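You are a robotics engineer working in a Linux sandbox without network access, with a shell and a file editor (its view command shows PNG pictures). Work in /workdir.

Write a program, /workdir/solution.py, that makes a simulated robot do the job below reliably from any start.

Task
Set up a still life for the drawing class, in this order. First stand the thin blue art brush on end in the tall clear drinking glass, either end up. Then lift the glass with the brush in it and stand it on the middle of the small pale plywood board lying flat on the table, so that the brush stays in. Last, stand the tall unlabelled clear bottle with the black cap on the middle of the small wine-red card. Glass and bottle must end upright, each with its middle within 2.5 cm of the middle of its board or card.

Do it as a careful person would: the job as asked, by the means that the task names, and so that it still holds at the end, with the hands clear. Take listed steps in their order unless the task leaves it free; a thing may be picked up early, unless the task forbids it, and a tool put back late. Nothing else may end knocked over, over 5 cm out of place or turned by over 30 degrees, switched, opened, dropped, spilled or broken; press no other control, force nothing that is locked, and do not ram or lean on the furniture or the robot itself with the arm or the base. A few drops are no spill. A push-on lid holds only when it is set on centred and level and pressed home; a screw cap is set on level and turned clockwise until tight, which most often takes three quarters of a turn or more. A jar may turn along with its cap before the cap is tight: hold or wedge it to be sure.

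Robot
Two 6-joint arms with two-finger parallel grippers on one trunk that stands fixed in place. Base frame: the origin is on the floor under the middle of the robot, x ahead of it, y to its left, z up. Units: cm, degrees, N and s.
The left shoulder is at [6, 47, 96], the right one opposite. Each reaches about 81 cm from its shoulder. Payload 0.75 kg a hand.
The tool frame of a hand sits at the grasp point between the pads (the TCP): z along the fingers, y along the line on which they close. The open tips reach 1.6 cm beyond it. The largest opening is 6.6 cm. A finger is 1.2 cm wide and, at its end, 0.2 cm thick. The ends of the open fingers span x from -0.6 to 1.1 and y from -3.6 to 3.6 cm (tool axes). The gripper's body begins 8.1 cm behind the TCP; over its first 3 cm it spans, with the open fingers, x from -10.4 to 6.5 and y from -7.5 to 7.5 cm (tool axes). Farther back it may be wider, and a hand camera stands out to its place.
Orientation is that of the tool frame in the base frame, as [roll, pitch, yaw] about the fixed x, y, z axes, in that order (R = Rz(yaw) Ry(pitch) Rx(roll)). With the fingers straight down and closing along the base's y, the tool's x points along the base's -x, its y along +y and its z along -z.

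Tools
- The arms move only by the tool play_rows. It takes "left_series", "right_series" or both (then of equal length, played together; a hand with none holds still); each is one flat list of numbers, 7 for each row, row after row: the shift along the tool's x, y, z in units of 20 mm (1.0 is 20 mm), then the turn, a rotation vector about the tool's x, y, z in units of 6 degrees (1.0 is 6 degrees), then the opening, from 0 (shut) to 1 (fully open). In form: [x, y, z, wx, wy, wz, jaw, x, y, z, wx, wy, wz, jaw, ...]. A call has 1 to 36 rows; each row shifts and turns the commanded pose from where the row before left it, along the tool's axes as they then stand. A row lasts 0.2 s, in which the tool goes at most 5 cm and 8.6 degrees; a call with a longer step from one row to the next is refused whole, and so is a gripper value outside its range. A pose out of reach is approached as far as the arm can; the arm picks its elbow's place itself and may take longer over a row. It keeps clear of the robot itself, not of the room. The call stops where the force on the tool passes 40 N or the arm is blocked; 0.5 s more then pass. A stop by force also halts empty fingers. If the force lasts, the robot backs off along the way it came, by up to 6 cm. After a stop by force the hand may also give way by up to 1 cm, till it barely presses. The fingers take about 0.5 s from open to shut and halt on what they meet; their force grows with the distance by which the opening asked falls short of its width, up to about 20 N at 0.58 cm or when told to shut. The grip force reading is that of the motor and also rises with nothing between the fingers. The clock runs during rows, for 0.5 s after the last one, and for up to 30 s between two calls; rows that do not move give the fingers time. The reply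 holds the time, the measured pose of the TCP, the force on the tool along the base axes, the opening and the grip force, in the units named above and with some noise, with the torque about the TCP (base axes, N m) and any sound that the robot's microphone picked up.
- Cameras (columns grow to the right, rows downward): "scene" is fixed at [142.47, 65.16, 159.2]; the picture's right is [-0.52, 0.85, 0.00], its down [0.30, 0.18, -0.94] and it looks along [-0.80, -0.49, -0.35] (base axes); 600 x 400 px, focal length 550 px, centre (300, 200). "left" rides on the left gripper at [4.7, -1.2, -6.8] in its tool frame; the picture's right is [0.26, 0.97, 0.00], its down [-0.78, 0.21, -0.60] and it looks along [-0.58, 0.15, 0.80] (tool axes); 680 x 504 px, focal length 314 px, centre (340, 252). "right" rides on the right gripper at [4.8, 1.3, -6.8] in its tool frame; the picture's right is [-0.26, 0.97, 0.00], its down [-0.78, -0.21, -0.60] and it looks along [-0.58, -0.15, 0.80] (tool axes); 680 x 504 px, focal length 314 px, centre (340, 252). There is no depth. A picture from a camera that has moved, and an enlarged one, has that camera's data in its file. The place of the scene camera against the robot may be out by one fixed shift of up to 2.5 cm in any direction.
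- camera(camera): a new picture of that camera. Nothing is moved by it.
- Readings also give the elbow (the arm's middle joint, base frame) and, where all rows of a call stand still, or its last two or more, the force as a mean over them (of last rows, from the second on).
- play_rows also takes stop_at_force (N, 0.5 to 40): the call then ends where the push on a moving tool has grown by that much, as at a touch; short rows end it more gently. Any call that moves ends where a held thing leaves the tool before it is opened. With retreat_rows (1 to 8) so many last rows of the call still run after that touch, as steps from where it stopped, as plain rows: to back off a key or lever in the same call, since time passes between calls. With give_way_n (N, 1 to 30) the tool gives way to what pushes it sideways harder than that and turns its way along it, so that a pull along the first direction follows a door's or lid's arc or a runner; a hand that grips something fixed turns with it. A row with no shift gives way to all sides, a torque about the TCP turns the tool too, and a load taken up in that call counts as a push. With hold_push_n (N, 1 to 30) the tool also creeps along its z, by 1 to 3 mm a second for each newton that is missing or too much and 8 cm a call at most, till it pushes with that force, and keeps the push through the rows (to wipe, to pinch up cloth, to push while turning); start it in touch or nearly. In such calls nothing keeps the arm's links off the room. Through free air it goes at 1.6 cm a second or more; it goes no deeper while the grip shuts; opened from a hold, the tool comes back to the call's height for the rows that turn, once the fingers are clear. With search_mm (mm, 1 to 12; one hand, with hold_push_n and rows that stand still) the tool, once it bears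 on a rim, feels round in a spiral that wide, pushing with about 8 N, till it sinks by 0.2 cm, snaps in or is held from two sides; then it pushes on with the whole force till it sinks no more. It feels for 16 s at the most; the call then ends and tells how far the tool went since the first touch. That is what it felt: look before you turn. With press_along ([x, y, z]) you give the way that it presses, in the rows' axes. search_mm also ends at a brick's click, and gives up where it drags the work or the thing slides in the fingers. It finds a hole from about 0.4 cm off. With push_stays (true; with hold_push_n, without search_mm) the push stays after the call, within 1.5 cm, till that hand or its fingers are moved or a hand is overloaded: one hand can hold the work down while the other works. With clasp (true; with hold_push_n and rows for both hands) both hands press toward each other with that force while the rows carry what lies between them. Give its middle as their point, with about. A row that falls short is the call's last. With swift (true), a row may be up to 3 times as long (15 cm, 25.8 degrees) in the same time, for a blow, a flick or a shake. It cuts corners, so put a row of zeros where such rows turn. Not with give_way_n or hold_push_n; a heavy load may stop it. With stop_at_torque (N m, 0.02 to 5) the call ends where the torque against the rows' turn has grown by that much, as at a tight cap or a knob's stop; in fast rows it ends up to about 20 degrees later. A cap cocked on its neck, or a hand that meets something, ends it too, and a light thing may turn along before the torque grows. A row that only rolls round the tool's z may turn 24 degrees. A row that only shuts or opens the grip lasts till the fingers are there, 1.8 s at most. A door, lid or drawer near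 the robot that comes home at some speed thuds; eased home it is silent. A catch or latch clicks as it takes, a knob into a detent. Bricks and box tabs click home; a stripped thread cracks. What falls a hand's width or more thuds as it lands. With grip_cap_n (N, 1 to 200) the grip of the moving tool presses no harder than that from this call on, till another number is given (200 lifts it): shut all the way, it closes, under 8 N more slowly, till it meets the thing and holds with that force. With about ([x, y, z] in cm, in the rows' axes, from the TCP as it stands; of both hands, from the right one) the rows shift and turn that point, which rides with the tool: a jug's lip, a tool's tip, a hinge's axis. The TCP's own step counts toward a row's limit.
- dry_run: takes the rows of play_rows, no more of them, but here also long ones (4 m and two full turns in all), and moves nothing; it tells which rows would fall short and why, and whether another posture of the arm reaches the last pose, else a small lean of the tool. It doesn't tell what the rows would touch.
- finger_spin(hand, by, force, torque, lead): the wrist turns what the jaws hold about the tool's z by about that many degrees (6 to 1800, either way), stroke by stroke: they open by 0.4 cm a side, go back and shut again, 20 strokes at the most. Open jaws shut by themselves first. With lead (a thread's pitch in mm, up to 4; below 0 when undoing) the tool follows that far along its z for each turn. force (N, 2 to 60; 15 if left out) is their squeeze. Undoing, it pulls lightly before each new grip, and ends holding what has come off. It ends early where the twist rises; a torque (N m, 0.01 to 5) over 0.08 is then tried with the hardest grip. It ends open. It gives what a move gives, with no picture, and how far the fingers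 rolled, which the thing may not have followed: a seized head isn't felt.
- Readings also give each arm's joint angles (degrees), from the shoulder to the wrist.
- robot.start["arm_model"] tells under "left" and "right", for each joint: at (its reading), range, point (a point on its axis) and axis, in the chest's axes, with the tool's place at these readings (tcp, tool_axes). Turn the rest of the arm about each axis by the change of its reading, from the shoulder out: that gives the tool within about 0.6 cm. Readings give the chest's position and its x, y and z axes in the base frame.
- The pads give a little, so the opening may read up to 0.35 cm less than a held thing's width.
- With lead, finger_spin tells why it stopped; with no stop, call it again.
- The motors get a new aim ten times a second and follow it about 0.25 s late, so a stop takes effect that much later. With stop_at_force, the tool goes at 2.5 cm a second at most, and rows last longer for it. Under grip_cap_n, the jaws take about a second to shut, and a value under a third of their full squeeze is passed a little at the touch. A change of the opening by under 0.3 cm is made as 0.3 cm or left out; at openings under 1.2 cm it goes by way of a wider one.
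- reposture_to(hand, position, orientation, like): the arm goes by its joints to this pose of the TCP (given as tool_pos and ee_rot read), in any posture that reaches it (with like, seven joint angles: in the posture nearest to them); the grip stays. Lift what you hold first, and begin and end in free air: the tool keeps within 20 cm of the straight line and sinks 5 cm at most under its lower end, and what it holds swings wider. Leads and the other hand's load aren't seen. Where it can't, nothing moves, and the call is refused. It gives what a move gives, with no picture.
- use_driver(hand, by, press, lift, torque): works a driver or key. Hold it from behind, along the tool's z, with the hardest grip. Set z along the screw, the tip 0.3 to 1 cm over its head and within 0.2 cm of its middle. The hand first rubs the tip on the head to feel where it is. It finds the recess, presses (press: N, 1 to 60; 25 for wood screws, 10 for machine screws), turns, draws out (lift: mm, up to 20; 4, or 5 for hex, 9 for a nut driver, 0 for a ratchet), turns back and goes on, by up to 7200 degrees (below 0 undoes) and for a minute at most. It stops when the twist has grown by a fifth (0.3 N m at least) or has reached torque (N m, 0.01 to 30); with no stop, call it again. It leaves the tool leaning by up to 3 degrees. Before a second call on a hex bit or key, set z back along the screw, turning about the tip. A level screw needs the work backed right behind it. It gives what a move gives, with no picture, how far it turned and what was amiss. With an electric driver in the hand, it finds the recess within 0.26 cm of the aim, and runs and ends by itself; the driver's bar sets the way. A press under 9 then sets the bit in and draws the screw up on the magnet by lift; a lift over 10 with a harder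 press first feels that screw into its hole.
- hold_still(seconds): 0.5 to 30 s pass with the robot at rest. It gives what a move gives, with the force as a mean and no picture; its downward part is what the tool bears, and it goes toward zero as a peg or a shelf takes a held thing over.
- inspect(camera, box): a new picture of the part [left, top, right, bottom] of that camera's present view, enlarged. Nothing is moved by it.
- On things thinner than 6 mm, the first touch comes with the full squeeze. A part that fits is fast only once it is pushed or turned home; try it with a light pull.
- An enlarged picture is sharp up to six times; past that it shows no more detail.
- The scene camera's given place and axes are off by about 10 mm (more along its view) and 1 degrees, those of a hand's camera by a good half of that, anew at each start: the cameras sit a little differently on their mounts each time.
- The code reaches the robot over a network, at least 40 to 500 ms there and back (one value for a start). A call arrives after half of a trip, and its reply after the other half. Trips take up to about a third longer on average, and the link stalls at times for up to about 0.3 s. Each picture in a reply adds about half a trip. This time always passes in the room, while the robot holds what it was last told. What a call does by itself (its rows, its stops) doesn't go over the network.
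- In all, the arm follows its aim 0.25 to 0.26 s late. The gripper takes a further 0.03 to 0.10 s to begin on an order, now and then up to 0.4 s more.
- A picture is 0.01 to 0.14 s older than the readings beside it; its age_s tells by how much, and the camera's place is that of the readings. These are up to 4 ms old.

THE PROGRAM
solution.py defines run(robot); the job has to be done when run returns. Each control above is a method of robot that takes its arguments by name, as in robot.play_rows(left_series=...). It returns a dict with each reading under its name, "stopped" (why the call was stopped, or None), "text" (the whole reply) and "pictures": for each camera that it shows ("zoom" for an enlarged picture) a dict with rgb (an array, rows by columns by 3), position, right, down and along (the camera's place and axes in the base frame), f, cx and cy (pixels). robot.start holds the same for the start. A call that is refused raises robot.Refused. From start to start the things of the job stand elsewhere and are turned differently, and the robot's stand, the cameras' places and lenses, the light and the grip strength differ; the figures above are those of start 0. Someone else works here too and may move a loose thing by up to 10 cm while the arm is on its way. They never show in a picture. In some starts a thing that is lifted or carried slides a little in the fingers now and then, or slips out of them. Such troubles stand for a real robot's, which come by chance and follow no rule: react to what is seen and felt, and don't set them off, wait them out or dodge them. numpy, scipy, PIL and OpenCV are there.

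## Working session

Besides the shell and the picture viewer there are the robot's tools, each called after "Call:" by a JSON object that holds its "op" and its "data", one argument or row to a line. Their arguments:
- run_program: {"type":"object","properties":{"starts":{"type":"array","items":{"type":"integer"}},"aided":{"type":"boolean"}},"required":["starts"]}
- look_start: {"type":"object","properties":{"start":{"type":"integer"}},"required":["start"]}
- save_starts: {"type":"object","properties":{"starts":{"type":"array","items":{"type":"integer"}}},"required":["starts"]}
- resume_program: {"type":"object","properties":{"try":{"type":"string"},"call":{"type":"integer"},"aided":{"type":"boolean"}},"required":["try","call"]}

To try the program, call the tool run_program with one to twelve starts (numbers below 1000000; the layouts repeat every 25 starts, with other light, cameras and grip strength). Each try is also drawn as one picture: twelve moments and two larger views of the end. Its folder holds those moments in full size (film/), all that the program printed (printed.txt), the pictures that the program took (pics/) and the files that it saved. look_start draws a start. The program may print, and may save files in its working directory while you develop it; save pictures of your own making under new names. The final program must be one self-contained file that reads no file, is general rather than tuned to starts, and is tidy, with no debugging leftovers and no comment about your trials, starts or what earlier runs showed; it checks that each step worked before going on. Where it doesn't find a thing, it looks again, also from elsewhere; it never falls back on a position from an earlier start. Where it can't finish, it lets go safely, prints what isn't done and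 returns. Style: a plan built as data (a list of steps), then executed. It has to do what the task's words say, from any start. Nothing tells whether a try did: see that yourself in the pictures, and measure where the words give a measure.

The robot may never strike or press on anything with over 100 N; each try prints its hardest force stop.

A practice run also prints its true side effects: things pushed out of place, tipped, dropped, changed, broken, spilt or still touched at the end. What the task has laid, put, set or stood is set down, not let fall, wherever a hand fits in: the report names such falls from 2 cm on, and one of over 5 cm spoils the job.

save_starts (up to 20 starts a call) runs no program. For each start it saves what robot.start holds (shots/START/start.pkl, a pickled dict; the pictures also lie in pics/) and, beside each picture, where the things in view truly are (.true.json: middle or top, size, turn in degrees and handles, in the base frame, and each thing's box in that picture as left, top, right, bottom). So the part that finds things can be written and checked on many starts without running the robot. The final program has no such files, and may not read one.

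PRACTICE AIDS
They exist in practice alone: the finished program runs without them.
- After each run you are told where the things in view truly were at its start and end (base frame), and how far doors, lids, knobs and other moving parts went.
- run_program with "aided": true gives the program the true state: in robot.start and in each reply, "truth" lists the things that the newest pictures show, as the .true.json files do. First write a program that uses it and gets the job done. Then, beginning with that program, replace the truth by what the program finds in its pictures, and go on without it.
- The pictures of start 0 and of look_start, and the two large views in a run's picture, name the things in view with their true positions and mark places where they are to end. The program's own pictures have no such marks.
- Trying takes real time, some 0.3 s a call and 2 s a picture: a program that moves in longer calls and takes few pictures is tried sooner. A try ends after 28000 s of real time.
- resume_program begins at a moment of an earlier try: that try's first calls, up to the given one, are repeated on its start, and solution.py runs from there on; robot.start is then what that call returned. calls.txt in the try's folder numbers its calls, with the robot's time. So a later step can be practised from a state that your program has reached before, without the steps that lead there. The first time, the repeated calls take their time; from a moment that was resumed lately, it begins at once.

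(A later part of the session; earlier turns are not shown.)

```bash
cd /workdir && ./build.sh && wc -l src/*.py solution.py && cat src/1_head.py src/2_see.py
```

```text
    89 src/1_head.py
   401 src/2_see.py
   212 src/3_arm.py
   202 src/4_cell.py
   252 src/5_stand.py
   237 src/6_brush.py
    60 src/7_plan.py
  1534 solution.py
  2987 total
"""Set up a still life: brush into the glass, glass onto the board, bottle onto the card.

The arms' readings are off by about a centimetre and a few degrees, so every fine move is steered
by pictures: a hand that grips watches the thing against its own fingertips, and the other hand
watches whatever is being put in or set down.  Units are cm and degrees, in the base frame.
"""
from contextlib import suppress
from copy import copy
from dataclasses import dataclass
from functools import partial
from itertools import chain, islice, product

import cv2
import numpy as np
from scipy.ndimage import distance_transform_edt, gaussian_filter, map_coordinates
from scipy.optimize import least_squares
from scipy.spatial import KDTree
from scipy.spatial.transform import Rotation

TABLE = 90.0                                # height of the table top
WORK_AREA = ((36.0, 80.0), (-60.0, 54.0))   # x and y range in which things are looked for
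OPENING = 6.6                               # of the jaws, at most
UP = np.array([0.0, 0.0, 1.0])


class Trouble(Exception):
    """A step went wrong in a way that another attempt may put right."""


# ---------------------------------------------------------------- geometry

def unit(v):
    return v / np.linalg.norm(v, axis=-1, keepdims=True)


def turn(axes, *angles):
    """Matrix of successive turns about the moving axes; the angles may be arrays."""
    return Rotation.from_euler(axes, np.stack(np.broadcast_arrays(*angles), -1), degrees=True).as_matrix()


def spin(vector):
    return Rotation.from_rotvec(vector, degrees=True).as_matrix()


def swing(start, end):
    """The smallest rotation that takes one unit vector to another."""
    normal = np.cross(start, end)
    size = np.linalg.norm(normal)
    return spin(normal / max(size, 1e-9) * np.degrees(np.arctan2(size, start @ end)))


def along(heading):
    return np.array([np.cos(np.radians(heading)), np.sin(np.radians(heading)), 0.0])


def bearing(v):
    return np.degrees(np.arctan2(v[1], v[0]))


def apart(a, b):
    """Distance over the table."""
    return float(np.hypot(a[0] - b[0], a[1] - b[1]))


def side_grip(heading, pitch):
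    """Tool axes with level jaws and the camera on top, the fingers pitched below the horizontal."""
    return turn("ZYZ", heading, 90.0 + pitch, 180.0)


def lattice(*ranges):
    return np.array(list(product(*ranges)), float)


def spread(reach, step):
    """Steps to either side of zero."""
    return np.arange(-int(reach / step), int(reach / step) + 1) * step


def compose(outer, inner):
    """A pose is a place and axes; the inner one is given in the outer one's frame."""
    return outer[0] + outer[1] @ inner[0], outer[1] @ inner[1]


def invert(pose):
    return -pose[1].T @ pose[0], pose[1].T


def shifted(pose, shift):
    return pose[0] + shift, pose[1]


# ---------------------------------------------------------------- pictures

def ramp(value, none, full):
    return np.clip((value - none) / (full - none), 0, 1)


def sample(image, pixels):
    return map_coordinates(image, [pixels[..., 1], pixels[..., 0]], order=1, cval=np.nan)


def finger_corners(width):
    """For each finger, its outline from the root's outer edge round the tip to the root's inner edge."""
    corners = np.array([[1.93, 2.48, -4], [0.74, 0.2, 1.6], [0.74, 0, 1.6], [-0.24, 0, 1.6], [-2.16, 0.5, -4]])
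    return np.array([(corners + [0, width / 2, 0]) * [1, side, 1] for side in (1, -1)])


class Camera:
    """A pinhole at a given place with given axes (right, down, along)."""

    def __init__(self, picture, pose=None):
        self.eye, self.axes = pose or self.pose_of(picture)
        self.focal, self.centre = picture["f"], np.array([picture["cx"], picture["cy"]]) - 0.5
        self.shape = np.shape(picture["rgb"])[:2]

    @staticmethod
    def pose_of(picture):
        axes = np.transpose([picture[key] for key in ("right", "down", "along")])
        return np.array(picture["position"], float), Rotation.from_matrix(axes).as_matrix()

    def project(self, points):
        local = (points - self.eye) @ self.axes
        return self.centre + self.focal * local[..., :2] / np.maximum(local[..., 2:], 1e-3)

    def covered(self, fingers):
        """The pixels that the fingers take up."""
        mask = np.zeros(self.shape, np.uint8)
        for corners in fingers:
            outline = self.project(corners)
            outline[[0, -1]] += 3 * (outline[[0, -1]] - outline[[1, -2]])
            cv2.fillPoly(mask, [outline.astype(np.int32)], 1)
        return cv2.dilate(mask, np.ones((7, 7), np.uint8)) > 0


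class View(Camera):
    """A picture turned into maps of how much each pixel looks like each material."""

    def __init__(self, picture, pose=None, fingers=()):
        super().__init__(picture, pose)
        colour = np.log(np.asarray(picture["rgb"], np.float32) + 12)
        self.hidden = self.covered(fingers)
        red, green, blue = np.moveaxis(colour - self.table_colour(colour), -1, 0)
        grey = (red + green + blue) / 3
        self.maps = {
            "shade": -grey / 0.2,
            "black": -grey / 0.7 * ramp(np.ptp([red - 0.06, green, blue - 0.04], axis=0), 0.35, 0.15),
            "wood": ramp(red - blue, 0.04, 0.26) * ramp(green - blue, 0.0, 0.08) * ramp(green, -0.8, -0.5),
            "wine": ramp(red - green, 0.12, 0.26) * ramp(blue - green, 0.0, 0.09),
            "blue": ramp(blue - (red + green) / 2, 0.05, 0.3) * ramp(green - red, -0.06, 0.0),
            "seam": self.seams(colour)}
        self.blurred = {}

    @staticmethod
    def seams(colour):
        """Edges of any colour and either sense, faint ones too: complex numbers at twice their normal's angle."""
        down, across = np.gradient(gaussian_filter(colour, (0.9, 0.9, 0)), axis=(0, 1))
        squares = (across + 1j * down) ** 2
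        energy = gaussian_filter(np.abs(squares).sum(axis=2), 3)
        return squares.sum(axis=2) / (energy + 3 * np.percentile(energy, 25))

    def table_colour(self, colour):
        """The table's top gives the white balance and the brightness."""
        pixels = self.project(lattice(np.arange(*WORK_AREA[0]), np.arange(*WORK_AREA[1]), [TABLE])).astype(int)
        column, row = pixels[np.all((pixels >= 0) & (pixels < self.shape[::-1]), axis=1)].T
        found = colour[row, column][~self.hidden[row, column]]
        found = found[(found[:, 1] > found[:, 0] - 0.02) & (found[:, 1] > 4.7)]
        return np.median(found, axis=0) if len(found) > 20 else np.log([218.0, 232.0, 222.0])

    def anchored(self, sighting, place):
        """This view with its camera turned and shifted so that the sighted thing stands upright at a place."""
        view = copy(self)
        view.eye, view.axes = self.eye + place - sighting.place, sighting.level @ self.axes
        return view

    def tint(self, name, blur):
        blur = 1.3 ** round(np.log(blur) / np.log(1.3))
        if (name, blur) not in self.blurred:
            self.blurred[name, blur] = np.where(self.hidden, np.nan, gaussian_filter(self.maps[name], blur))
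        return self.blurred[name, blur]


def fit_lens(picture, brightest, mount, width):
    """A hand camera's real pose in the tool frame, from the dark fingertips, and the share of them that fits."""
    corners = finger_corners(width)
    shares = [(0, np.linspace(0.45, 0.95, 10)), (2, np.linspace(0.2, 0.8, 5)), (3, np.linspace(0.05, 0.6, 10))]
    starts, ends, share = (np.concatenate(parts, axis=1) for parts in zip(*[
        (corners[:, [k] * len(t)], corners[:, [k + 1] * len(t)], t[None, :, None]) for k, t in shares]))
    points = (starts + share * (ends - starts)).reshape(-1, 3)

    def lens(change):
        return mount[0] + change[:3], spin(change[3:]) @ mount[1]

    def marks(change):
        return Camera(picture, lens(change)).project(points)

    nominal = Camera(picture, mount)
    normals = (unit(nominal.project(ends) - nominal.project(starts))[..., ::-1]
               * [[[-1, 1]], [[1, -1]]]).reshape(-1, 2)
    image = cv2.GaussianBlur(brightest, (0, 0), 0.8)

    def step(pixels, gap):
        return np.nan_to_num(sample(image, pixels + gap * normals) - sample(image, pixels - gap * normals))

    span = np.arange(-1.6, 1.61, 0.1)
    shifts = lattice(span, span, span[::4])
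    pixels = nominal.project(points - shifts[:, None])
    change = np.r_[shifts[np.clip(step(pixels, 5), -40, 80).mean(axis=1).argmax()], 0, 0, 0]
    for reach in (10, 5, 2.5):
        offered = marks(change) + np.arange(-reach, reach + 0.1, 0.25)[:, None, None] * normals
        steps = step(offered, 0.8)
        found, clear = offered[steps.argmax(axis=0), np.arange(len(points))], steps.max(axis=0) > 15
        change = least_squares(lambda c: np.r_[((marks(c) - found) * normals).sum(axis=1) * clear, c / 1.2],
                               change, loss="soft_l1").x
    fitting = clear & (np.abs(((marks(change) - found) * normals).sum(axis=1)) < 1)
    return lens(change), fitting.mean()


# ---------------------------------------------------------------- the things and their outlines

@dataclass(frozen=True)
class Stroke:
    """Marks along a part of a thing's outline, in the thing's frame, and how they show.

    An "edge" has the tint on its inner side, a "border" also has the pale table on its outer side, and
    a "line" has the tint on neither side.  A glass's "rim" is a darker line, its far "lip" a darker
    step, and a "seam" is any change of colour, however faint.
    """
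    points: np.ndarray
    heart: tuple            # a point inside this part
    kind: str = "seam"
    tint: str = "shade"
    breadth: float = 0.15
    trust: float = 1.0
    leads: bool = False     # searched for first


def arc(radius, height, start, end, count):
    return radius * np.array([along(angle) for angle in np.linspace(start, end, count)]) + height * UP


def flanks(eye, top, bottom, count):
    """Both sides of a round wall between two (radius, height), as seen from the eye."""
    grazing = np.degrees(np.arccos(min(top[0] / np.hypot(*eye[:2]), 1)))
    return [np.linspace(*(radius * along(bearing(eye) + side * grazing) + height * UP
                          for radius, height in (top, bottom)), count) for side in (1, -1)]


def glass_outline(eye):
    """From the middle of the rim: the rim, the base and the walls."""
    near = bearing(eye)
    return [Stroke(arc(3.04, 0, near - 85, near + 85, 16), (0, 0, 0), "rim", breadth=0.25, leads=True),
            Stroke(arc(3.04, 0, near + 95, near + 265, 16), (0, 0, 0), "lip", breadth=0.17, leads=True),
            Stroke(arc(2.75, -14.9, near - 65, near + 65, 8), (0, 0, -13), trust=0.6),
            *(Stroke(wall, (0, 0, -7), trust=0.7) for wall in flanks(eye, (3.05, -1), (2.78, -13.5), 12))]


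def bottle_outline(eye):
    """From the middle of the cap: the cap, the ink's surface, the base and the walls."""
    near, cap = bearing(eye), partial(Stroke, kind="edge", tint="black", breadth=0, leads=True)
    return [cap(arc(1.52, 0.74, near + 100, near + 260, 8), (0, 0, 0)),
            cap(arc(1.55, 0.75, near - 60, near + 60, 6), (0, 0, -3), trust=0.7),
            cap(arc(1.58, -1.25, near - 75, near + 75, 8), (0, 0, 0), trust=0.7),
            *(cap(side, (0, 0, 0)) for side in flanks(eye, (1.57, 0.6), (1.57, -0.6), 6)),
            Stroke(arc(2.95, -20.0, near + 105, near + 255, 10), (0, 0, -20), trust=0.6),
            Stroke(arc(3.15, -22.2, near - 75, near + 75, 10), (0, 0, -21), trust=0.6),
            *(Stroke(wall, (0, 0, -10), trust=0.6)
              for wall in flanks(eye, (1.7, -3.2), (3.0, -7.1), 5) + flanks(eye, (3.15, -8.5), (3.15, -21), 8))]


def slab_outline(size, tint):
    """From the middle of the top; a side that faces the eye adds to the outline."""
    def outline(eye):
        corners = np.array([[1, 1, 0], [-1, 1, 0], [-1, -1, 0], [1, -1, 0], [1, 1, 0]]) * size / 2
        edges = [np.linspace(a + 0.1 * (b - a), b + 0.1 * (a - b), 8) for a, b in zip(corners, corners[1:])]
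        edges = [edge - size[2] * UP * ((eye - edge.mean(axis=0)) @ edge.mean(axis=0) > 0) for edge in edges]
        return [*(Stroke(edge, (0, 0, 0), "border", tint, 0, leads=True) for edge in edges),
                *(Stroke(edge, (0, 0, 0), trust=0.6) for edge in edges)]
    return outline


def brush_outline(eye):
    """From the middle of the blue handle, x toward the bristles."""
    axis = np.array([1.0, 0.0, 0.0])
    across = unit(np.cross(axis, eye)) * np.linspace(-0.06, 0.06, 3)[:, None]
    return [Stroke(np.linspace(-7.3, 7.8, 16)[:, None] * axis, (0, 0, 0), "line", "blue", 0.7, leads=True),
            Stroke(np.linspace(11.8, 13.3, 5)[:, None] * axis, (0, 0, 0), "line", "wood", 0.6, 0.5),
            *(Stroke(end * axis + across, (0, 0, 0), "edge", "blue", 0, 0.6) for end in (-8.35, 8.35))]


@dataclass(frozen=True)
class Thing:
    name: str
    outline: callable
    height: float           # of the outline's origin above what the thing rests on
    grain: float            # step of the search
    depth: float            # how far the search goes above and below the expected height
    enough: float           # the score from which it counts as seen wherever it is
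    yaws: range = None      # none for a round thing
    flips: tuple = (0,)     # further turns that only the rest of the outline tells apart


BRUSH_ENDS = (-8.35, 14.15)         # along its x
GLASS_FLOOR = 13.6                  # below the rim, inside
BOARD_SIZE, CARD_SIZE = np.array([16.0, 13.0, 1.8]), np.array([11.0, 13.0, 0.3])
BRUSH = Thing("brush", brush_outline, 0.45, 0.9, 0.0, 0.68, range(0, 180, 6), (0, 180))
GLASS = Thing("glass", glass_outline, 15.0, 0.3, 2.6, 0.58)
BOTTLE = Thing("bottle", bottle_outline, 22.3, 0.4, 2.6, 0.53)
BOARD = Thing("board", slab_outline(BOARD_SIZE, "wood"), BOARD_SIZE[2], 1.5, 5.3, 0.7, range(0, 180, 12))
CARD = Thing("card", slab_outline(CARD_SIZE, "wine"), CARD_SIZE[2], 1.5, 5.3, 0.68, range(0, 180, 12))
THINGS = [BOARD, CARD, GLASS, BOTTLE, BRUSH]
SLABS = {BOARD: BOARD_SIZE, CARD: CARD_SIZE}


def body(thing, pose):
    """Points on a thing that can be carried; those of the glass leave room for the brush in it."""
    if thing is BRUSH:
        return pose[0] + np.linspace(*BRUSH_ENDS, 10)[:, None] * pose[1][:, 0]
    rings = [(3.2, -14), (3.2, -7), (3.2, 0), (4.4, 8)] if thing is GLASS else [(3.2, -21), (3.2, -15), (3.2, -9)]
    return pose[0] + np.vstack([arc(*ring, 0, 315, 8) for ring in rings]) @ pose[1].T


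def extent(thing, pose):
    """Points spread over a thing's outline."""
    marks = np.vstack([stroke.points for stroke in thing.outline(np.array([20.0, 20.0, 30.0]))])
    return pose[0] + marks[::len(marks) // 12] @ pose[1].T


@dataclass(frozen=True)
class Sighting:
    """A thing's pose as one camera has it, that camera's errors included."""
    pos: np.ndarray
    axes: np.ndarray
    eye: np.ndarray
    score: float

    @property
    def level(self):
        """The turn about the camera that stands the thing upright."""
        return swing(self.axes[:, 2], UP)

    @property
    def place(self):
        return self.eye + self.level @ (self.pos - self.eye)

    def foot(self, thing, height):
        """Where the line of sight to the thing's foot meets the height that the foot is known to have."""
        ray = self.pos - thing.height * self.axes[:, 2] - self.eye
        return self.eye + ray * (height - self.eye[2]) / ray[2]


def respond(view, stroke, pos, axes, grain, shifts=np.zeros(1)):
    """How plainly each mark shows, for one pose or many, when shifted outward by these pixels."""
    def project(points):
        return view.project(pos[..., None, :] + points @ np.swapaxes(axes, -1, -2))

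    pixels = project(stroke.points)
    normals = unit(np.gradient(pixels, axis=-2) + 1e-9)[..., ::-1] * [1, -1]
    normals *= np.copysign(1, ((pixels - project(np.array([stroke.heart]))) * normals).sum(axis=-1, keepdims=True))
    scale = view.focal / np.median(np.linalg.norm(pos + axes @ stroke.points.mean(axis=0) - view.eye, axis=-1))
    blur = max(0.6, 0.4 * scale * max(grain, 0.6 * stroke.breadth))
    gap = max(1.0 + blur, scale * (grain + stroke.breadth))

    def read(side, tint=stroke.tint):
        offered = pixels[..., None, :] + (shifts + side * gap)[:, None] * normals[..., None, :]
        return sample(view.tint(tint, blur), offered)

    def seam(side):
        turned = read(side, "seam") * (normals[..., :1] - 1j * normals[..., 1:]) ** 2
        return (turned.real - np.abs(turned.imag)) * max(0.8, 0.4 * blur)

    if stroke.kind == "edge":
        shown = (read(-1) - read(1)) * 1.6
    elif stroke.kind == "border":
        shown = (read(-1) - read(1)) * 1.6 * ramp(read(1, "shade"), 4, 2.5)
    elif stroke.kind == "line":
        shown = (read(0) - np.maximum(read(-1), read(1))) * 1.6
    elif stroke.kind == "rim":
        shown = 0.64 * (read(0) - np.maximum(read(-1), read(1))).clip(0, 0.7) + 0.6 * seam(0)
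    elif stroke.kind == "lip":
        shown = 0.4 * (read(0) - read(-1)).clip(0, 1.1) + 0.6 * seam(0)
    else:
        shown = seam(0) - 0.5 * seam(1).clip(0)
    return pixels, normals, shown


def rate(view, strokes, pos, axes, grain, shifts=np.zeros(1), unseen=0.25):
    """The share of an outline that shows, for one pose or many; what is hidden counts for little."""
    parts = {}
    for stroke in strokes:
        shown = np.fmax.reduce(respond(view, stroke, pos, axes, grain, shifts)[2], axis=-1)
        parts.setdefault(stroke.leads, []).append(np.nan_to_num(np.sqrt(np.clip(shown, 0, 1)), nan=unseen))
    return np.prod([np.concatenate(part, axis=-1).mean(axis=-1) for part in parts.values()], axis=0) ** (1 / len(parts))


def settle(views, thing, pose, grain, expected=None, leeway=(1, 1, 1, 2.5, 2.5, 5), pivot=None):
    """Draw an outline from a first pose onto what the views show.

    The leeway tells how far the thing may be shifted and turned from the expected pose.  It leans
    about the pivot: about the camera, as a rule, since a thing that seems to lean is due to that.
    """
    origin, upright = expected or pose
    lever = origin - (views[0].eye if pivot is None else pivot)

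    def swept(change):
        return origin + np.cross(np.radians([change[3], change[4], 0]), lever)

    def posed(change):
        return swept(change) + change[:3], spin(change[3:]) @ upright

    def misfit(change):
        pos, axes = posed(change)
        offsets = np.concatenate([((view.project(pos + points @ axes.T) - found) * normals).sum(axis=1) * weight
                                  for view, points, found, normals, weight in matches])
        return np.r_[offsets / (1 + (3 * offsets / span) ** 2) ** 0.3, 2 * change / leeway]

    change = np.r_[0, 0, 0, Rotation.from_matrix(pose[1] @ upright.T).as_rotvec(degrees=True)]
    change[:3] = pose[0] - swept(change)
    for reach in np.geomspace(2 * grain, 0.2, 4):
        pos, axes = posed(change)
        matches = []
        for view in views:
            span = max(1.5, reach * view.focal / np.linalg.norm(pos - view.eye))
            shifts = np.linspace(-span, span, 41)
            for stroke in thing.outline((view.eye - pos) @ axes):
                pixels, normals, shown = respond(view, stroke, pos, axes, 0.1 * reach, shifts)
                shown = np.nan_to_num(shown)
                best = (shown * (1 - 0.3 * (shifts / span) ** 2)).argmax(axis=1)
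                weight = stroke.trust * ramp(shown.max(axis=1), 0.15, 0.7) * (best % 40 > 0)
                matches.append((view, stroke.points, pixels + shifts[best, None] * normals, normals, weight))
        change = least_squares(misfit, change, x_scale=leeway, max_nfev=12, ftol=1e-3).x
    pos, axes = posed(change)
    doubt = 0.02 * np.sum(np.maximum(np.abs(change / leeway) - 2, 0) ** 2)
    return Sighting(pos, axes, views[0].eye, min(standing_out(view, thing, pos, axes) for view in views) - doubt)


def standing_out(view, thing, pos, axes):
    """How well an outline shows, less a share of how well it would by chance right beside that place."""
    strokes = thing.outline((view.eye - pos) @ axes)
    leading = [stroke for stroke in strokes if stroke.leads]
    near, aside = np.linspace(-1, 1, 3), max(5.0, 0.7 * view.focal / np.linalg.norm(pos - view.eye))
    chance = np.mean([rate(view, leading, pos, axes, 0.1, near + shift, 0.0) for shift in (-aside, aside)])
    return float(rate(view, strokes, pos, axes, 0.1, near) - 0.5 * chance)


def search(view, thing, near=None, within=4.0, lean=8, credit=0.1):
    """The best match for a thing near a place, or anywhere on the table; None if there is no good one.

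    A match near the place may score less by the credit, the more the surer it is that the thing is there.
    """
    grain, is_round = thing.grain, thing.yaws is None
    if near is None:
        height, rises = TABLE + thing.height, spread(thing.depth, 2.0)
        spans = [np.arange(*span, grain) for span in WORK_AREA]
    else:
        grain *= np.clip(np.linalg.norm(view.eye - near) / 36, 0.55, 1)
        height, rises = near[2], spread(min(within, thing.depth), 1.3 * grain)
        spans = [middle + spread(within, grain) for middle in near[:2]]
    places = lattice(*spans, height + rises)
    places = places[np.all(np.abs(view.project(places) - view.centre) < view.centre + 20, axis=1)
                    & (np.linalg.norm(places - view.eye, axis=1) > (14 if near is None else 4))]
    if not len(places):
        return None
    if is_round:
        axes = turn("Z", bearing((view.eye - places).T))
        eye = np.median(np.einsum("ni,nij->nj", view.eye - places, axes), axis=0)
    else:
        axes = np.tile(turn("Z", np.array(thing.yaws)), (len(places), 1, 1))
        places, eye = np.repeat(places, len(thing.yaws), axis=0), 40 * UP
    scores = rate(view, [stroke for stroke in thing.outline(eye) if stroke.leads], places, axes, grain)
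    pixels, beside = view.project(places), 2 * grain * view.focal / np.linalg.norm(places - view.eye, axis=1)
    leans = spin(lattice(*[spread(lean * is_round, 1)] * 2, [0]))
    sightings = []
    for _ in range(20 if near is None else 8):
        best = scores.argmax()
        place, alike = places[best], np.abs(axes[:, :, 0] @ axes[best, :, 0]) > 0.9
        scores[alike & (np.linalg.norm(pixels - pixels[best], axis=1) < beside)] = -1
        for upright in axes[best] @ turn("Z", np.array(thing.flips)):
            fits = rate(view, thing.outline((view.eye - place) @ upright), np.tile(place, (len(leans), 1)),
                        leans @ upright, grain)
            sightings.append(settle([view], thing, (place, leans[fits.argmax()] @ upright), grain,
                                    (np.r_[place[:2], height], upright), (5, 5, 1, 0.4 * lean, 0.4 * lean, 15)))
    best = max(sightings, key=lambda sighting: sighting.score)
    return best if best.score > thing.enough - (0 if near is None else credit) else None


def pick_brush_pose(views, places, axes):
    """Of many poses of the brush off the table, the one that shows best in all views, drawn onto them."""
    scores = sum(rate(view, BRUSH.outline((view.eye - places[0]) @ axes[0]), places, axes, 0.5) for view in views)
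    return max((settle(views, BRUSH, (places[k], axes[k]), 0.5, leeway=(1.5, 1.5, 1.5, 5, 5, 5), pivot=places[k])
                for k in np.argsort(scores)[-30::6]), key=lambda sighting: sighting.score)
```

```bash
cd /workdir && cat src/3_arm.py src/4_cell.py
```

```text
# ---------------------------------------------------------------- the arms

class Arm:
    """One arm: its kinematics, its camera, and moves that make up for the joints' friction."""

    LOW = np.array([-170.0, -90.0, 8.0, -165.0, 12.0, -165.0])     # keeps the wrist off its singularity
    HIGH = np.array([170.0, 64.0, 165.0, 165.0, 121.0, 165.0])
    SLACK = np.array([0.25, 0.9, 0.5, 0.3, 0.25, 0.3])             # how far each joint trails its aim
    BODY = np.vstack([                                             # points on the gripper, tool frame
        lattice([-3, 3], np.linspace(-7.5, 7.5, 7), [-8.1, -10.5]),
        lattice([-6, -8.2, -10.4], [-2.4, 0, 2.4], [-10.3, -14.5]),
        lattice([6.6], [-2.4, 0, 2.4], [-6.5, -9]),
        lattice([-3, 3], [-3, 3], [-13, -16, -19, -22])])

    def __init__(self, robot, side):
        self.robot, self.side = robot, side
        model = robot.start["arm_model"][side]
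        _, shoulder, _, elbow, _, wrist, _ = np.array(model["point"])
        self.shoulder = shoulder + robot.start["chest position"]
        self.links = [np.linalg.norm(v) for v in (elbow - shoulder, wrist - elbow, model["tcp"] - wrist)]
        self.bend = np.degrees(np.arctan2(elbow[0] - shoulder[0], elbow[2] - shoulder[2])) - model["at"][1]
        self.jaw = 1.0
        self.held = None                    # the thing between the fingers
        self.hold = None                    # its pose in the tool frame
        self.taken_at = None                # the tool's pose that has it back where it was taken
        self.plumb = None                   # the true vertical in the tool frame, while it is carried upright
        self.slipped = False                # it has left the fingers
        self.bias = np.zeros(6)             # aim less reading, friction apart
        self.sense = np.zeros(6)            # the way that each joint last went
        self.read(robot.start)
        self.aim = self.home = self.joints
        picture = robot.start["pictures"][side]
        self.mount = compose(invert(self.pose), Camera.pose_of(picture))
        self.lens, self.lens_fit = self.mount, 0.7      # the camera's pose against the real fingers
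        self.brightest = np.mean(picture["rgb"], axis=2)
        self.camera = Camera(picture, self.mount)
        self.window = distance_transform_edt(np.pad(~self.camera.covered(finger_corners(OPENING))[1:-1, 1:-1], 1))

    @property
    def pose(self):
        return self.pos, self.axes

    @property
    def carried(self):
        return compose(self.pose, self.hold)

    @property
    def load(self):
        return body(self.held, self.hold) if self.held else ()

    def read(self, reply):
        self.pos = np.array(reply[self.side + "_tool_pos"], float)
        self.axes = Rotation.from_euler("xyz", reply[self.side + "_ee_rot"], degrees=True).as_matrix()
        self.width = reply[self.side + "_grip_width"]
        self.joints = self.solve(self.pos, self.axes)

    def forward(self, joints):
        """Tool place, tool axes, elbow and wrist for one posture or for many."""
        waist, shoulder, elbow, twist, tilt, roll = np.transpose(joints)
        upper = turn("ZY", waist, shoulder + self.bend)
        fore = turn("ZY", waist, shoulder + elbow)
        axes = fore @ turn("ZYZ", twist, tilt, roll)
        elbow_at = self.shoulder + self.links[0] * upper[..., 2]
        wrist_at = elbow_at + self.links[1] * fore[..., 2]
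        return wrist_at + self.links[2] * axes[..., 2], axes, elbow_at, wrist_at

    def solve(self, pos, axes):
        """Joints for a pose, with no regard to their ranges."""
        upper, fore, hand = self.links
        wrist = pos - hand * axes[:, 2] - self.shoulder
        span = np.linalg.norm(wrist)
        lean = np.degrees(np.arccos(wrist[2] / span))
        cosines = (span ** 2 + np.array([1, -1]) * (upper ** 2 - fore ** 2)) / (2 * span * np.array([upper, fore]))
        back, ahead = np.degrees(np.arccos(np.clip(cosines, -1, 1)))
        rest = turn("ZY", bearing(wrist), lean + ahead).T @ axes
        return np.array([bearing(wrist), lean - back - self.bend, back + ahead + self.bend, bearing(rest[:, 2]),
                         np.degrees(np.arccos(np.clip(rest[2, 2], -1, 1))), bearing([-rest[2, 0], rest[2, 1]])])

    def reach(self, pos, axes, spare=0.0):
        """Joints for a pose, or None unless the arm gets there with some centimetres and degrees to spare."""
        wrist = pos - self.links[2] * axes[:, 2] - self.shoulder
        if np.linalg.norm(wrist) > self.links[0] + self.links[1] - 0.3 - spare or np.hypot(*wrist[:2]) < 11 + spare:
            return None
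        joints = self.solve(pos, axes)
        return joints if np.all((joints >= self.LOW + 3 * spare) & (joints <= self.HIGH - 3 * spare)) else None

    def line(self, *poses, spare=0.0):
        """Postures along the straight ways between poses, or None if the arm can't follow them."""
        path = [self.reach(*poses[0], spare) if spare else self.solve(*poses[0])]
        if path[0] is None:
            return None
        for start, end in zip(poses, poses[1:]):
            rotation = Rotation.from_matrix(end[1] @ start[1].T).as_rotvec(degrees=True)
            count = int(max(np.linalg.norm(end[0] - start[0]) / 2.5, np.linalg.norm(rotation) / 6)) + 1
            for share in np.arange(1, count + 1) / count:
                joints = self.reach(start[0] + share * (end[0] - start[0]), spin(share * rotation) @ start[1], spare)
                if joints is None or np.abs(joints - path[-1]).max() > 40:
                    return None
                path.append(joints)

    def strain(self, path):
        """How near a way comes to the arm's full stretch or to the end of a joint's range."""
        stretch = np.linalg.norm(self.forward(path)[3] - self.shoulder, axis=1).max()
        return ramp(stretch, 55, 60) + ramp(np.minimum(path - self.LOW, self.HIGH - path).min(), 18, 3)

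    def hull(self, postures, jaw=OPENING, load=()):
        """Points on the fingers, gripper, load and the forearm's underside, for each posture."""
        pos, axes, elbow, wrist = self.forward(np.atleast_2d(postures))
        fingers = [(x * wide, y * (jaw / 2 + thick), z) for x in (-1, 1) for y in (-1, 1)
                   for wide, thick, z in ((0.6, 0.1, 1.6), (1.4, 1.4, -1.5), (2.2, 2.8, -5.0))]
        points = np.vstack([self.BODY, fingers, *load])
        forearm = elbow[:, None] + (wrist - elbow)[:, None] * np.linspace(0, 0.9, 9)[:, None] - 3.5 * UP
        return np.concatenate([pos[:, None] + points @ axes.transpose(0, 2, 1), forearm], axis=1)

    def shows(self, postures, points):
        """For each posture, the share of some points that lie well inside the picture and clear of the fingers."""
        pos, axes, _, _ = self.forward(postures)
        room = sample(self.window, self.camera.project((points - pos[:, None]) @ axes))
        return ramp(np.nan_to_num(room), 0, 35).mean(axis=1)

    def play(self, rows):
        """Play rows of shift and turn with the present jaw order."""
        for first in range(0, len(rows), 36):
            series = [float(value) for row in rows[first:first + 36] for value in (*row, self.jaw)]
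            reply = self.robot.play_rows(**{self.side + "_series": series})
            self.read(reply)
            if reply["stopped"] or "out of reach" in reply["text"]:
                self.aim, self.sense = self.joints + self.bias, np.zeros(6)
                self.slipped = "left the tool" in (reply["stopped"] or "")
                raise Trouble(f"the {self.side} arm fell short: {reply['stopped'] or 'out of reach'}")

    def follow(self, path, speed=1.0, free=True):
        """Go through postures, easing in and out.  Off free air, what falls short is not made up for."""
        pos, axes, _, _ = self.forward(path)
        turns = np.degrees(Rotation.from_matrix(axes[:-1].transpose(0, 2, 1) @ axes[1:]).magnitude())
        effort = np.max([np.linalg.norm(np.diff(pos, axis=0), axis=1) / 3.6, turns / 6.0,
                         np.abs(np.diff(path, axis=0)).max(axis=1) / 10.0], axis=0)
        marks = np.r_[0, np.cumsum(effort + 1e-6)] / speed
        count = int(np.ceil(marks[-1])) + 2
        pace = np.minimum(np.minimum(np.arange(count) + 0.5, count - 0.5 - np.arange(count)) / 2, 1)
        stops = np.cumsum(pace) / pace.sum() * marks[-1]
        steps = np.transpose([np.interp(stops, marks, joint) for joint in path.T])
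        aims, turning_point = [self.aim], path[0]
        for step in steps:
            going = np.abs(step - turning_point) > 0.12
            self.sense = np.where(going, np.sign(step - turning_point), self.sense)
            turning_point = np.where(going, step, turning_point)
            aims.append(step + self.bias + self.sense * self.SLACK)
        self.aim = aims[-1]
        self.play(self.rows_through(np.array(aims)))
        if free:
            self.bias = self.bias + 0.7 * np.clip(path[-1] - self.joints, -3, 3)

    def rows_through(self, aims):
        pos, axes, _, _ = self.forward(aims)
        rows = []
        for k in range(len(aims) - 1):
            shift = axes[k].T @ (pos[k + 1] - pos[k])
            rotation = Rotation.from_matrix(axes[k].T @ axes[k + 1]).as_rotvec(degrees=True)
            parts = int(max(np.linalg.norm(shift) / 4.9, np.linalg.norm(rotation) / 8.4)) + 1
            rows += [np.r_[spin(rotation * part / parts).T @ shift / 2, rotation / 6] / parts for part in range(parts)]
        return rows

    def glide(self, pos, axes, speed=0.5, within=np.inf, free=True):
        """Go straight to a pose, and nudge the tool until it reads that near."""
        for _ in range(4):
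            path = self.line(self.pose, (pos, axes))
            if path is None:
                raise Trouble(f"the {self.side} arm can't get to {np.round(pos)}")
            self.follow(path, speed, free)
            if np.linalg.norm(self.pos - pos) < within:
                return

    def touch_down(self, pose, farthest, way=-UP):
        """Sink from a pose in short steps until the tool stays behind its aim."""
        aim, least = self.pose, np.inf
        for depth in np.arange(0.6, farthest, 0.3):
            path = self.line(aim, shifted(pose, depth * way))
            if path is None:
                break
            self.follow(path, 0.25, free=False)
            aim = shifted(pose, depth * way)
            lag = self.pos[2] - aim[0][2]
            least = min(least, lag)
            if lag > least + 0.5:
                return
        raise Trouble(f"the {self.side} hand felt nothing under it")

    def withdraw(self):
        """Draw the empty fingers straight back and then up, as far as the arm goes."""
        for way, lengths in ((-self.axes[:, 2], (4, 2)), (unit(0.3 * UP - self.axes[:, 2]), (6, 3)), (UP, (12, 8, 4))):
            for length in lengths:
                path = self.line(self.pose, shifted(self.pose, length * way))
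                if path is not None:
                    self.follow(path, 0.3)
                    break

    def set_jaw(self, width):
        self.jaw = width / OPENING
        self.play(np.zeros((4, 6)))

    def look(self):
        picture = self.robot.camera(camera=self.side)["pictures"][self.side]
        self.pos, self.axes = compose(Camera.pose_of(picture), invert(self.mount))
        self.joints = self.solve(*self.pose)
        if self.jaw == 1 and self.lens_fit < 0.95:
            self.brightest = np.maximum(self.brightest, np.mean(picture["rgb"], axis=2))
            lens, fit = fit_lens(picture, self.brightest, self.mount, self.width)
            if fit > self.lens_fit:
                self.lens, self.lens_fit = lens, fit
        return View(picture, compose(self.pose, self.lens), self.pos + finger_corners(self.width) @ self.axes.T)


# ---------------------------------------------------------------- the table as a whole

class Cell:
    """Both arms, where the things were last seen, safe ways between them, and places to look from."""

    MARGIN = 5.0            # kept from everything on long moves
    CLUTTER = 79.0          # beyond this x stand the workshop's own things
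    OVERVIEWS = [("right", (55, -24)), ("left", (61, 22)), ("right", (58, 6)), ("left", (54, -4)),
                 ("right", (56, -42)), ("left", (56, 38))]

    def __init__(self, robot):
        self.robot = robot
        self.arms = {side: Arm(robot, side) for side in ("right", "left")}
        self.poses = {}
        self.lean = None        # the way that the brush leans while it stands in the glass
        self.lost_at = None     # where the search for a missing thing begins

    def other(self, arm):
        return self.arms["left" if arm.side == "right" else "right"]

    def nearest_arms(self, place):
        return sorted(self.arms.values(), key=lambda arm: apart(arm.shoulder, place))

    def beyond(self, slab, place):
        """How far a place lies outside the outline of the board or the card; below zero, inside."""
        middle, axes = self.poses[slab]
        past = (np.abs((place - middle) @ axes) - SLABS[slab] / 2)[:2]
        return np.linalg.norm(past.clip(0)) + min(past.max(), 0)

    def rest(self, place):
        """The height of what a thing at this place rests on."""
        return TABLE + max([0] + [slab.height for slab in SLABS if slab in self.poses and self.beyond(slab, place) < 0])

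    def note(self, thing, sighting):
        rest = TABLE if thing in SLABS else self.rest(sighting.place)
        self.poses[thing] = np.r_[sighting.place[:2], rest + thing.height], spin(bearing(sighting.axes[:, 0]) * UP)

    def posts(self, skip=None):
        """Upright cylinders round the tall things, as the middle of the top and the radius."""
        tops = {thing: pose[0] for thing, pose in self.poses.items() if thing is not skip}
        posts = [(tops[thing] + rise * UP, 3.2) for thing, rise in ((GLASS, 0), (BOTTLE, 0.8)) if thing in tops]
        if GLASS in tops and self.lean is not None:
            posts.append((tops[GLASS] + 2 * self.lean + 8 * UP, 4.0))
        return posts

    def gaps(self, arm, hulls, skip=None):
        """For each hull, its least distance from the table, the clutter, the other arm and each post."""
        x, z = hulls[..., 0], hulls[..., 2]
        located = {*self.poses, *(each.held for each in self.arms.values())}
        ground = np.where(x < 30, TABLE + 7, TABLE if {GLASS, BOTTLE} <= located else TABLE + 23)
        if BOARD in self.poses:
            ground = ground + 2 * (np.linalg.norm(hulls - self.poses[BOARD][0], axis=-1) < 12)
        other = self.other(arm)
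        gaps = [z - ground, np.maximum(self.CLUTTER - x, z - TABLE - 32),
                KDTree(other.hull(other.joints, load=other.load)[0]).query(hulls)[0] - 6]
        for top, radius in self.posts(skip):
            beside, above = np.linalg.norm((hulls - top)[..., :2], axis=-1) - radius, z - top[2]
            gaps.append(np.hypot(beside.clip(0), above.clip(0)) + np.maximum(beside, above).clip(max=0))
        return np.min(gaps, axis=-1).T

    def route(self, arm, goal):
        """The shortest of some ways through the joints' space that keeps its distance; None if none does."""
        start, options = arm.joints, [[arm.joints, goal]]
        for back, fold in product((8, 16, 28, 42), (0, -0.7, 0.6)):
            lift = np.array([0, -back, fold * back, 0, 0, 0])
            options += [[start, (start + goal) / 2 + lift, goal], [start, start + lift, goal],
                        [start, goal + lift, goal], [start, start + lift, goal + lift, goal]]
        best, least = None, np.inf
        for stops in options:
            stops[1:-1] = [np.clip(stop, arm.LOW, arm.HIGH) for stop in stops[1:-1]]
            path = np.vstack([start] + [np.linspace(a, b, int(np.abs(b - a).max() / 4) + 2)[1:]
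                                        for a, b in zip(stops, stops[1:])])
            pos, _, _, wrist = arm.forward(path)
            steps = np.linalg.norm(np.diff(pos, axis=0), axis=1) + 0.15 * np.abs(np.diff(path, axis=0)).max(axis=1)
            if steps.sum() > least or np.linalg.norm((wrist - arm.shoulder)[:, :2], axis=1).min() < 6:
                continue
            gaps = self.gaps(arm, arm.hull(path, arm.jaw * OPENING, arm.load))
            tight = (self.MARGIN + 1 - gaps[1:]).clip(0).sum(axis=1)
            off_table = (WORK_AREA[0][0] + 10 - pos[1:, 0]).clip(0) * (arm.held is not None)
            cost = steps @ (1 + 0.5 * tight + 0.3 * off_table)
            if cost < least and np.all(gaps >= np.minimum(self.MARGIN, np.minimum(gaps[0], gaps[-1]) - 0.4)):
                best, least = path, cost
        return best

    def travel(self, arm, goal):
        """Go to a posture; the other arm makes way if it has to."""
        path, other = self.route(arm, goal), self.other(arm)
        way_home = self.route(other, other.home) if path is None and not other.held else None
        if way_home is not None:
            other.follow(way_home)
            path = self.route(arm, goal)
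        if path is None:
            raise Trouble(f"the {arm.side} arm has no clear way")
        arm.follow(path, 1.0 if arm.held is None else 0.7)

    def park(self, *arms):
        for arm in arms or self.arms.values():
            if np.abs(arm.joints - arm.home).max() > 5:
                self.travel(arm, arm.home)

    def views(self, arm, points, distance, rise):
        """Take an arm to one new place after another from which it sees some points, and look."""
        middle, other = (points.min(axis=0) + points.max(axis=0)) / 2, self.other(arm)
        columns = [top - np.arange(0, 21, 3)[:, None] * UP for top, _ in self.posts()]
        blinds = np.vstack([*other.hull(other.joints), *columns])
        blinds = blinds[np.linalg.norm((blinds - middle)[:, :2], axis=1) > 5]
        between_fingers = [swing(unit([dip, 0, 1.8] - arm.mount[0] * [0, 1, 1]), UP) for dip in (-2.4, -3.8, -5.3)]
        options = []
        for aside, slope, roll in lattice(range(-60, 61, 10), range(25, 66, 10), (0, 180)):
            aimed = turn("ZYZ", bearing(middle - arm.shoulder) + aside, 90 + slope, roll)
            for far, axes in product((0.85, 1, 1.2, 1.45), aimed @ between_fingers):
                eye = middle - far * distance * aimed[:, 2]
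                joints = arm.reach(eye - axes @ arm.mount[0], axes, spare=1)
                if joints is not None:
                    options.append((joints, eye, ((slope - rise) / 12) ** 2 + 4 * abs(far - 1)))
        if not options:
            return
        postures, eyes, costs = (np.array(column) for column in zip(*options))
        lines = eyes[:, None] + np.linspace(0.1, 0.9, 12)[:, None, None, None] * (points - eyes[:, None])
        blocked = ramp(KDTree(blinds).query(lines, distance_upper_bound=5)[0].min(axis=0), 5, 2).mean(axis=1)
        costs += 8 * blocked + 10 * (1 - arm.shows(postures, points))
        sights = unit(middle - eyes)
        hulls = arm.hull(postures)
        while True:
            free = self.gaps(arm, hulls).min(axis=1)
            totals = np.where(free > self.MARGIN, costs + np.abs(postures - arm.joints).max(axis=1) / 200, np.inf)
            best = totals.argmin()
            if totals[best] == np.inf:
                return
            path = self.route(arm, postures[best])
            costs[best] = np.inf
            if path is not None:
                arm.follow(path)
                angles = np.degrees(np.arccos(np.minimum(sights @ sights[best], 1)))
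                costs += 7 * ramp(angles, 40, 20) + 9 * ramp(angles, 16, 6)
                yield arm.look()

    def overviews(self, near=None):
        """Views of one part of the table after another, beginning near a place."""
        spots = sorted(self.OVERVIEWS, key=lambda spot: 0 if near is None else apart(spot[1], near))
        around = lattice([-11, 0, 11], [-15, 0, 15], [0, 18])
        tours = [self.views(self.arms[side], [*spot, TABLE] + around, 48, 50) for side, spot in spots]
        for _ in range(2):
            for tour in tours:
                yield from islice(tour, 1)
            yield View(self.robot.camera(camera="scene")["pictures"]["scene"])

    def find(self, things):
        """Look all over the table for those of the things whose place isn't known, then closely at each."""
        views, unconfirmed = self.overviews(self.lost_at), [thing for thing in things if thing not in self.poses]
        while unconfirmed:
            view, levelled = next(views, None), False
            if view is None:
                raise Trouble("can't find the " + ", the ".join(t.name for t in things if t not in self.poses))
            for thing in unconfirmed:
                sighting = thing not in self.poses and search(view, thing)
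                if sighting:
                    self.note(thing, sighting)
                    if not levelled:
                        view, levelled = view.anchored(sighting, self.poses[thing][0]), True
            if all(thing in self.poses for thing in unconfirmed):
                unconfirmed = [thing for thing in unconfirmed if not self.confirm(thing)]

    def confirm(self, thing):
        """Note a thing's place anew from near by, or forget it if it doesn't show there."""
        place, points = self.poses[thing][0], extent(thing, self.poses[thing])
        tours = (self.views(arm, points, 32, 50) for arm in self.nearest_arms(place))
        for view in islice(chain.from_iterable(tours), 2):
            sighting = search(view, thing, place, 8)
            if sighting:
                self.note(thing, sighting)
                return True
        del self.poses[thing]
        return False

    def lose(self, thing, why="isn't where it was"):
        """Forget a thing's place, so that it is looked for again."""
        self.lost_at = self.poses.pop(thing, (self.lost_at,))[0]
        return Trouble(f"the {thing.name} {why}")

    def anchor(self, view, thing):
        """A view set right by a thing that it shows, or None.

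        A thing seen far off its place was moved; right at its place, it may be partly hidden or in a glare.
        """
        place = self.poses[thing][0]
        sightings = [search(view, thing, place, 6)]
        if not sightings[0] or sightings[0].score < thing.enough:
            sightings += [search(view, thing), search(view, thing, place, 2.5, credit=0.2)]
        sighting = max(filter(None, sightings), key=lambda found: found.score, default=None)
        if sighting and apart(sighting.place, place) > 4.5:
            self.note(thing, sighting)
        return sighting and view.anchored(sighting, self.poses[thing][0])

    def watch(self, arm, thing, points, distance, rise):
        """Views from one place after another, each set right by the thing."""
        for view in islice(self.views(arm, points, distance, rise), 6):
            view = self.anchor(view, thing)
            if view:
                yield view
```

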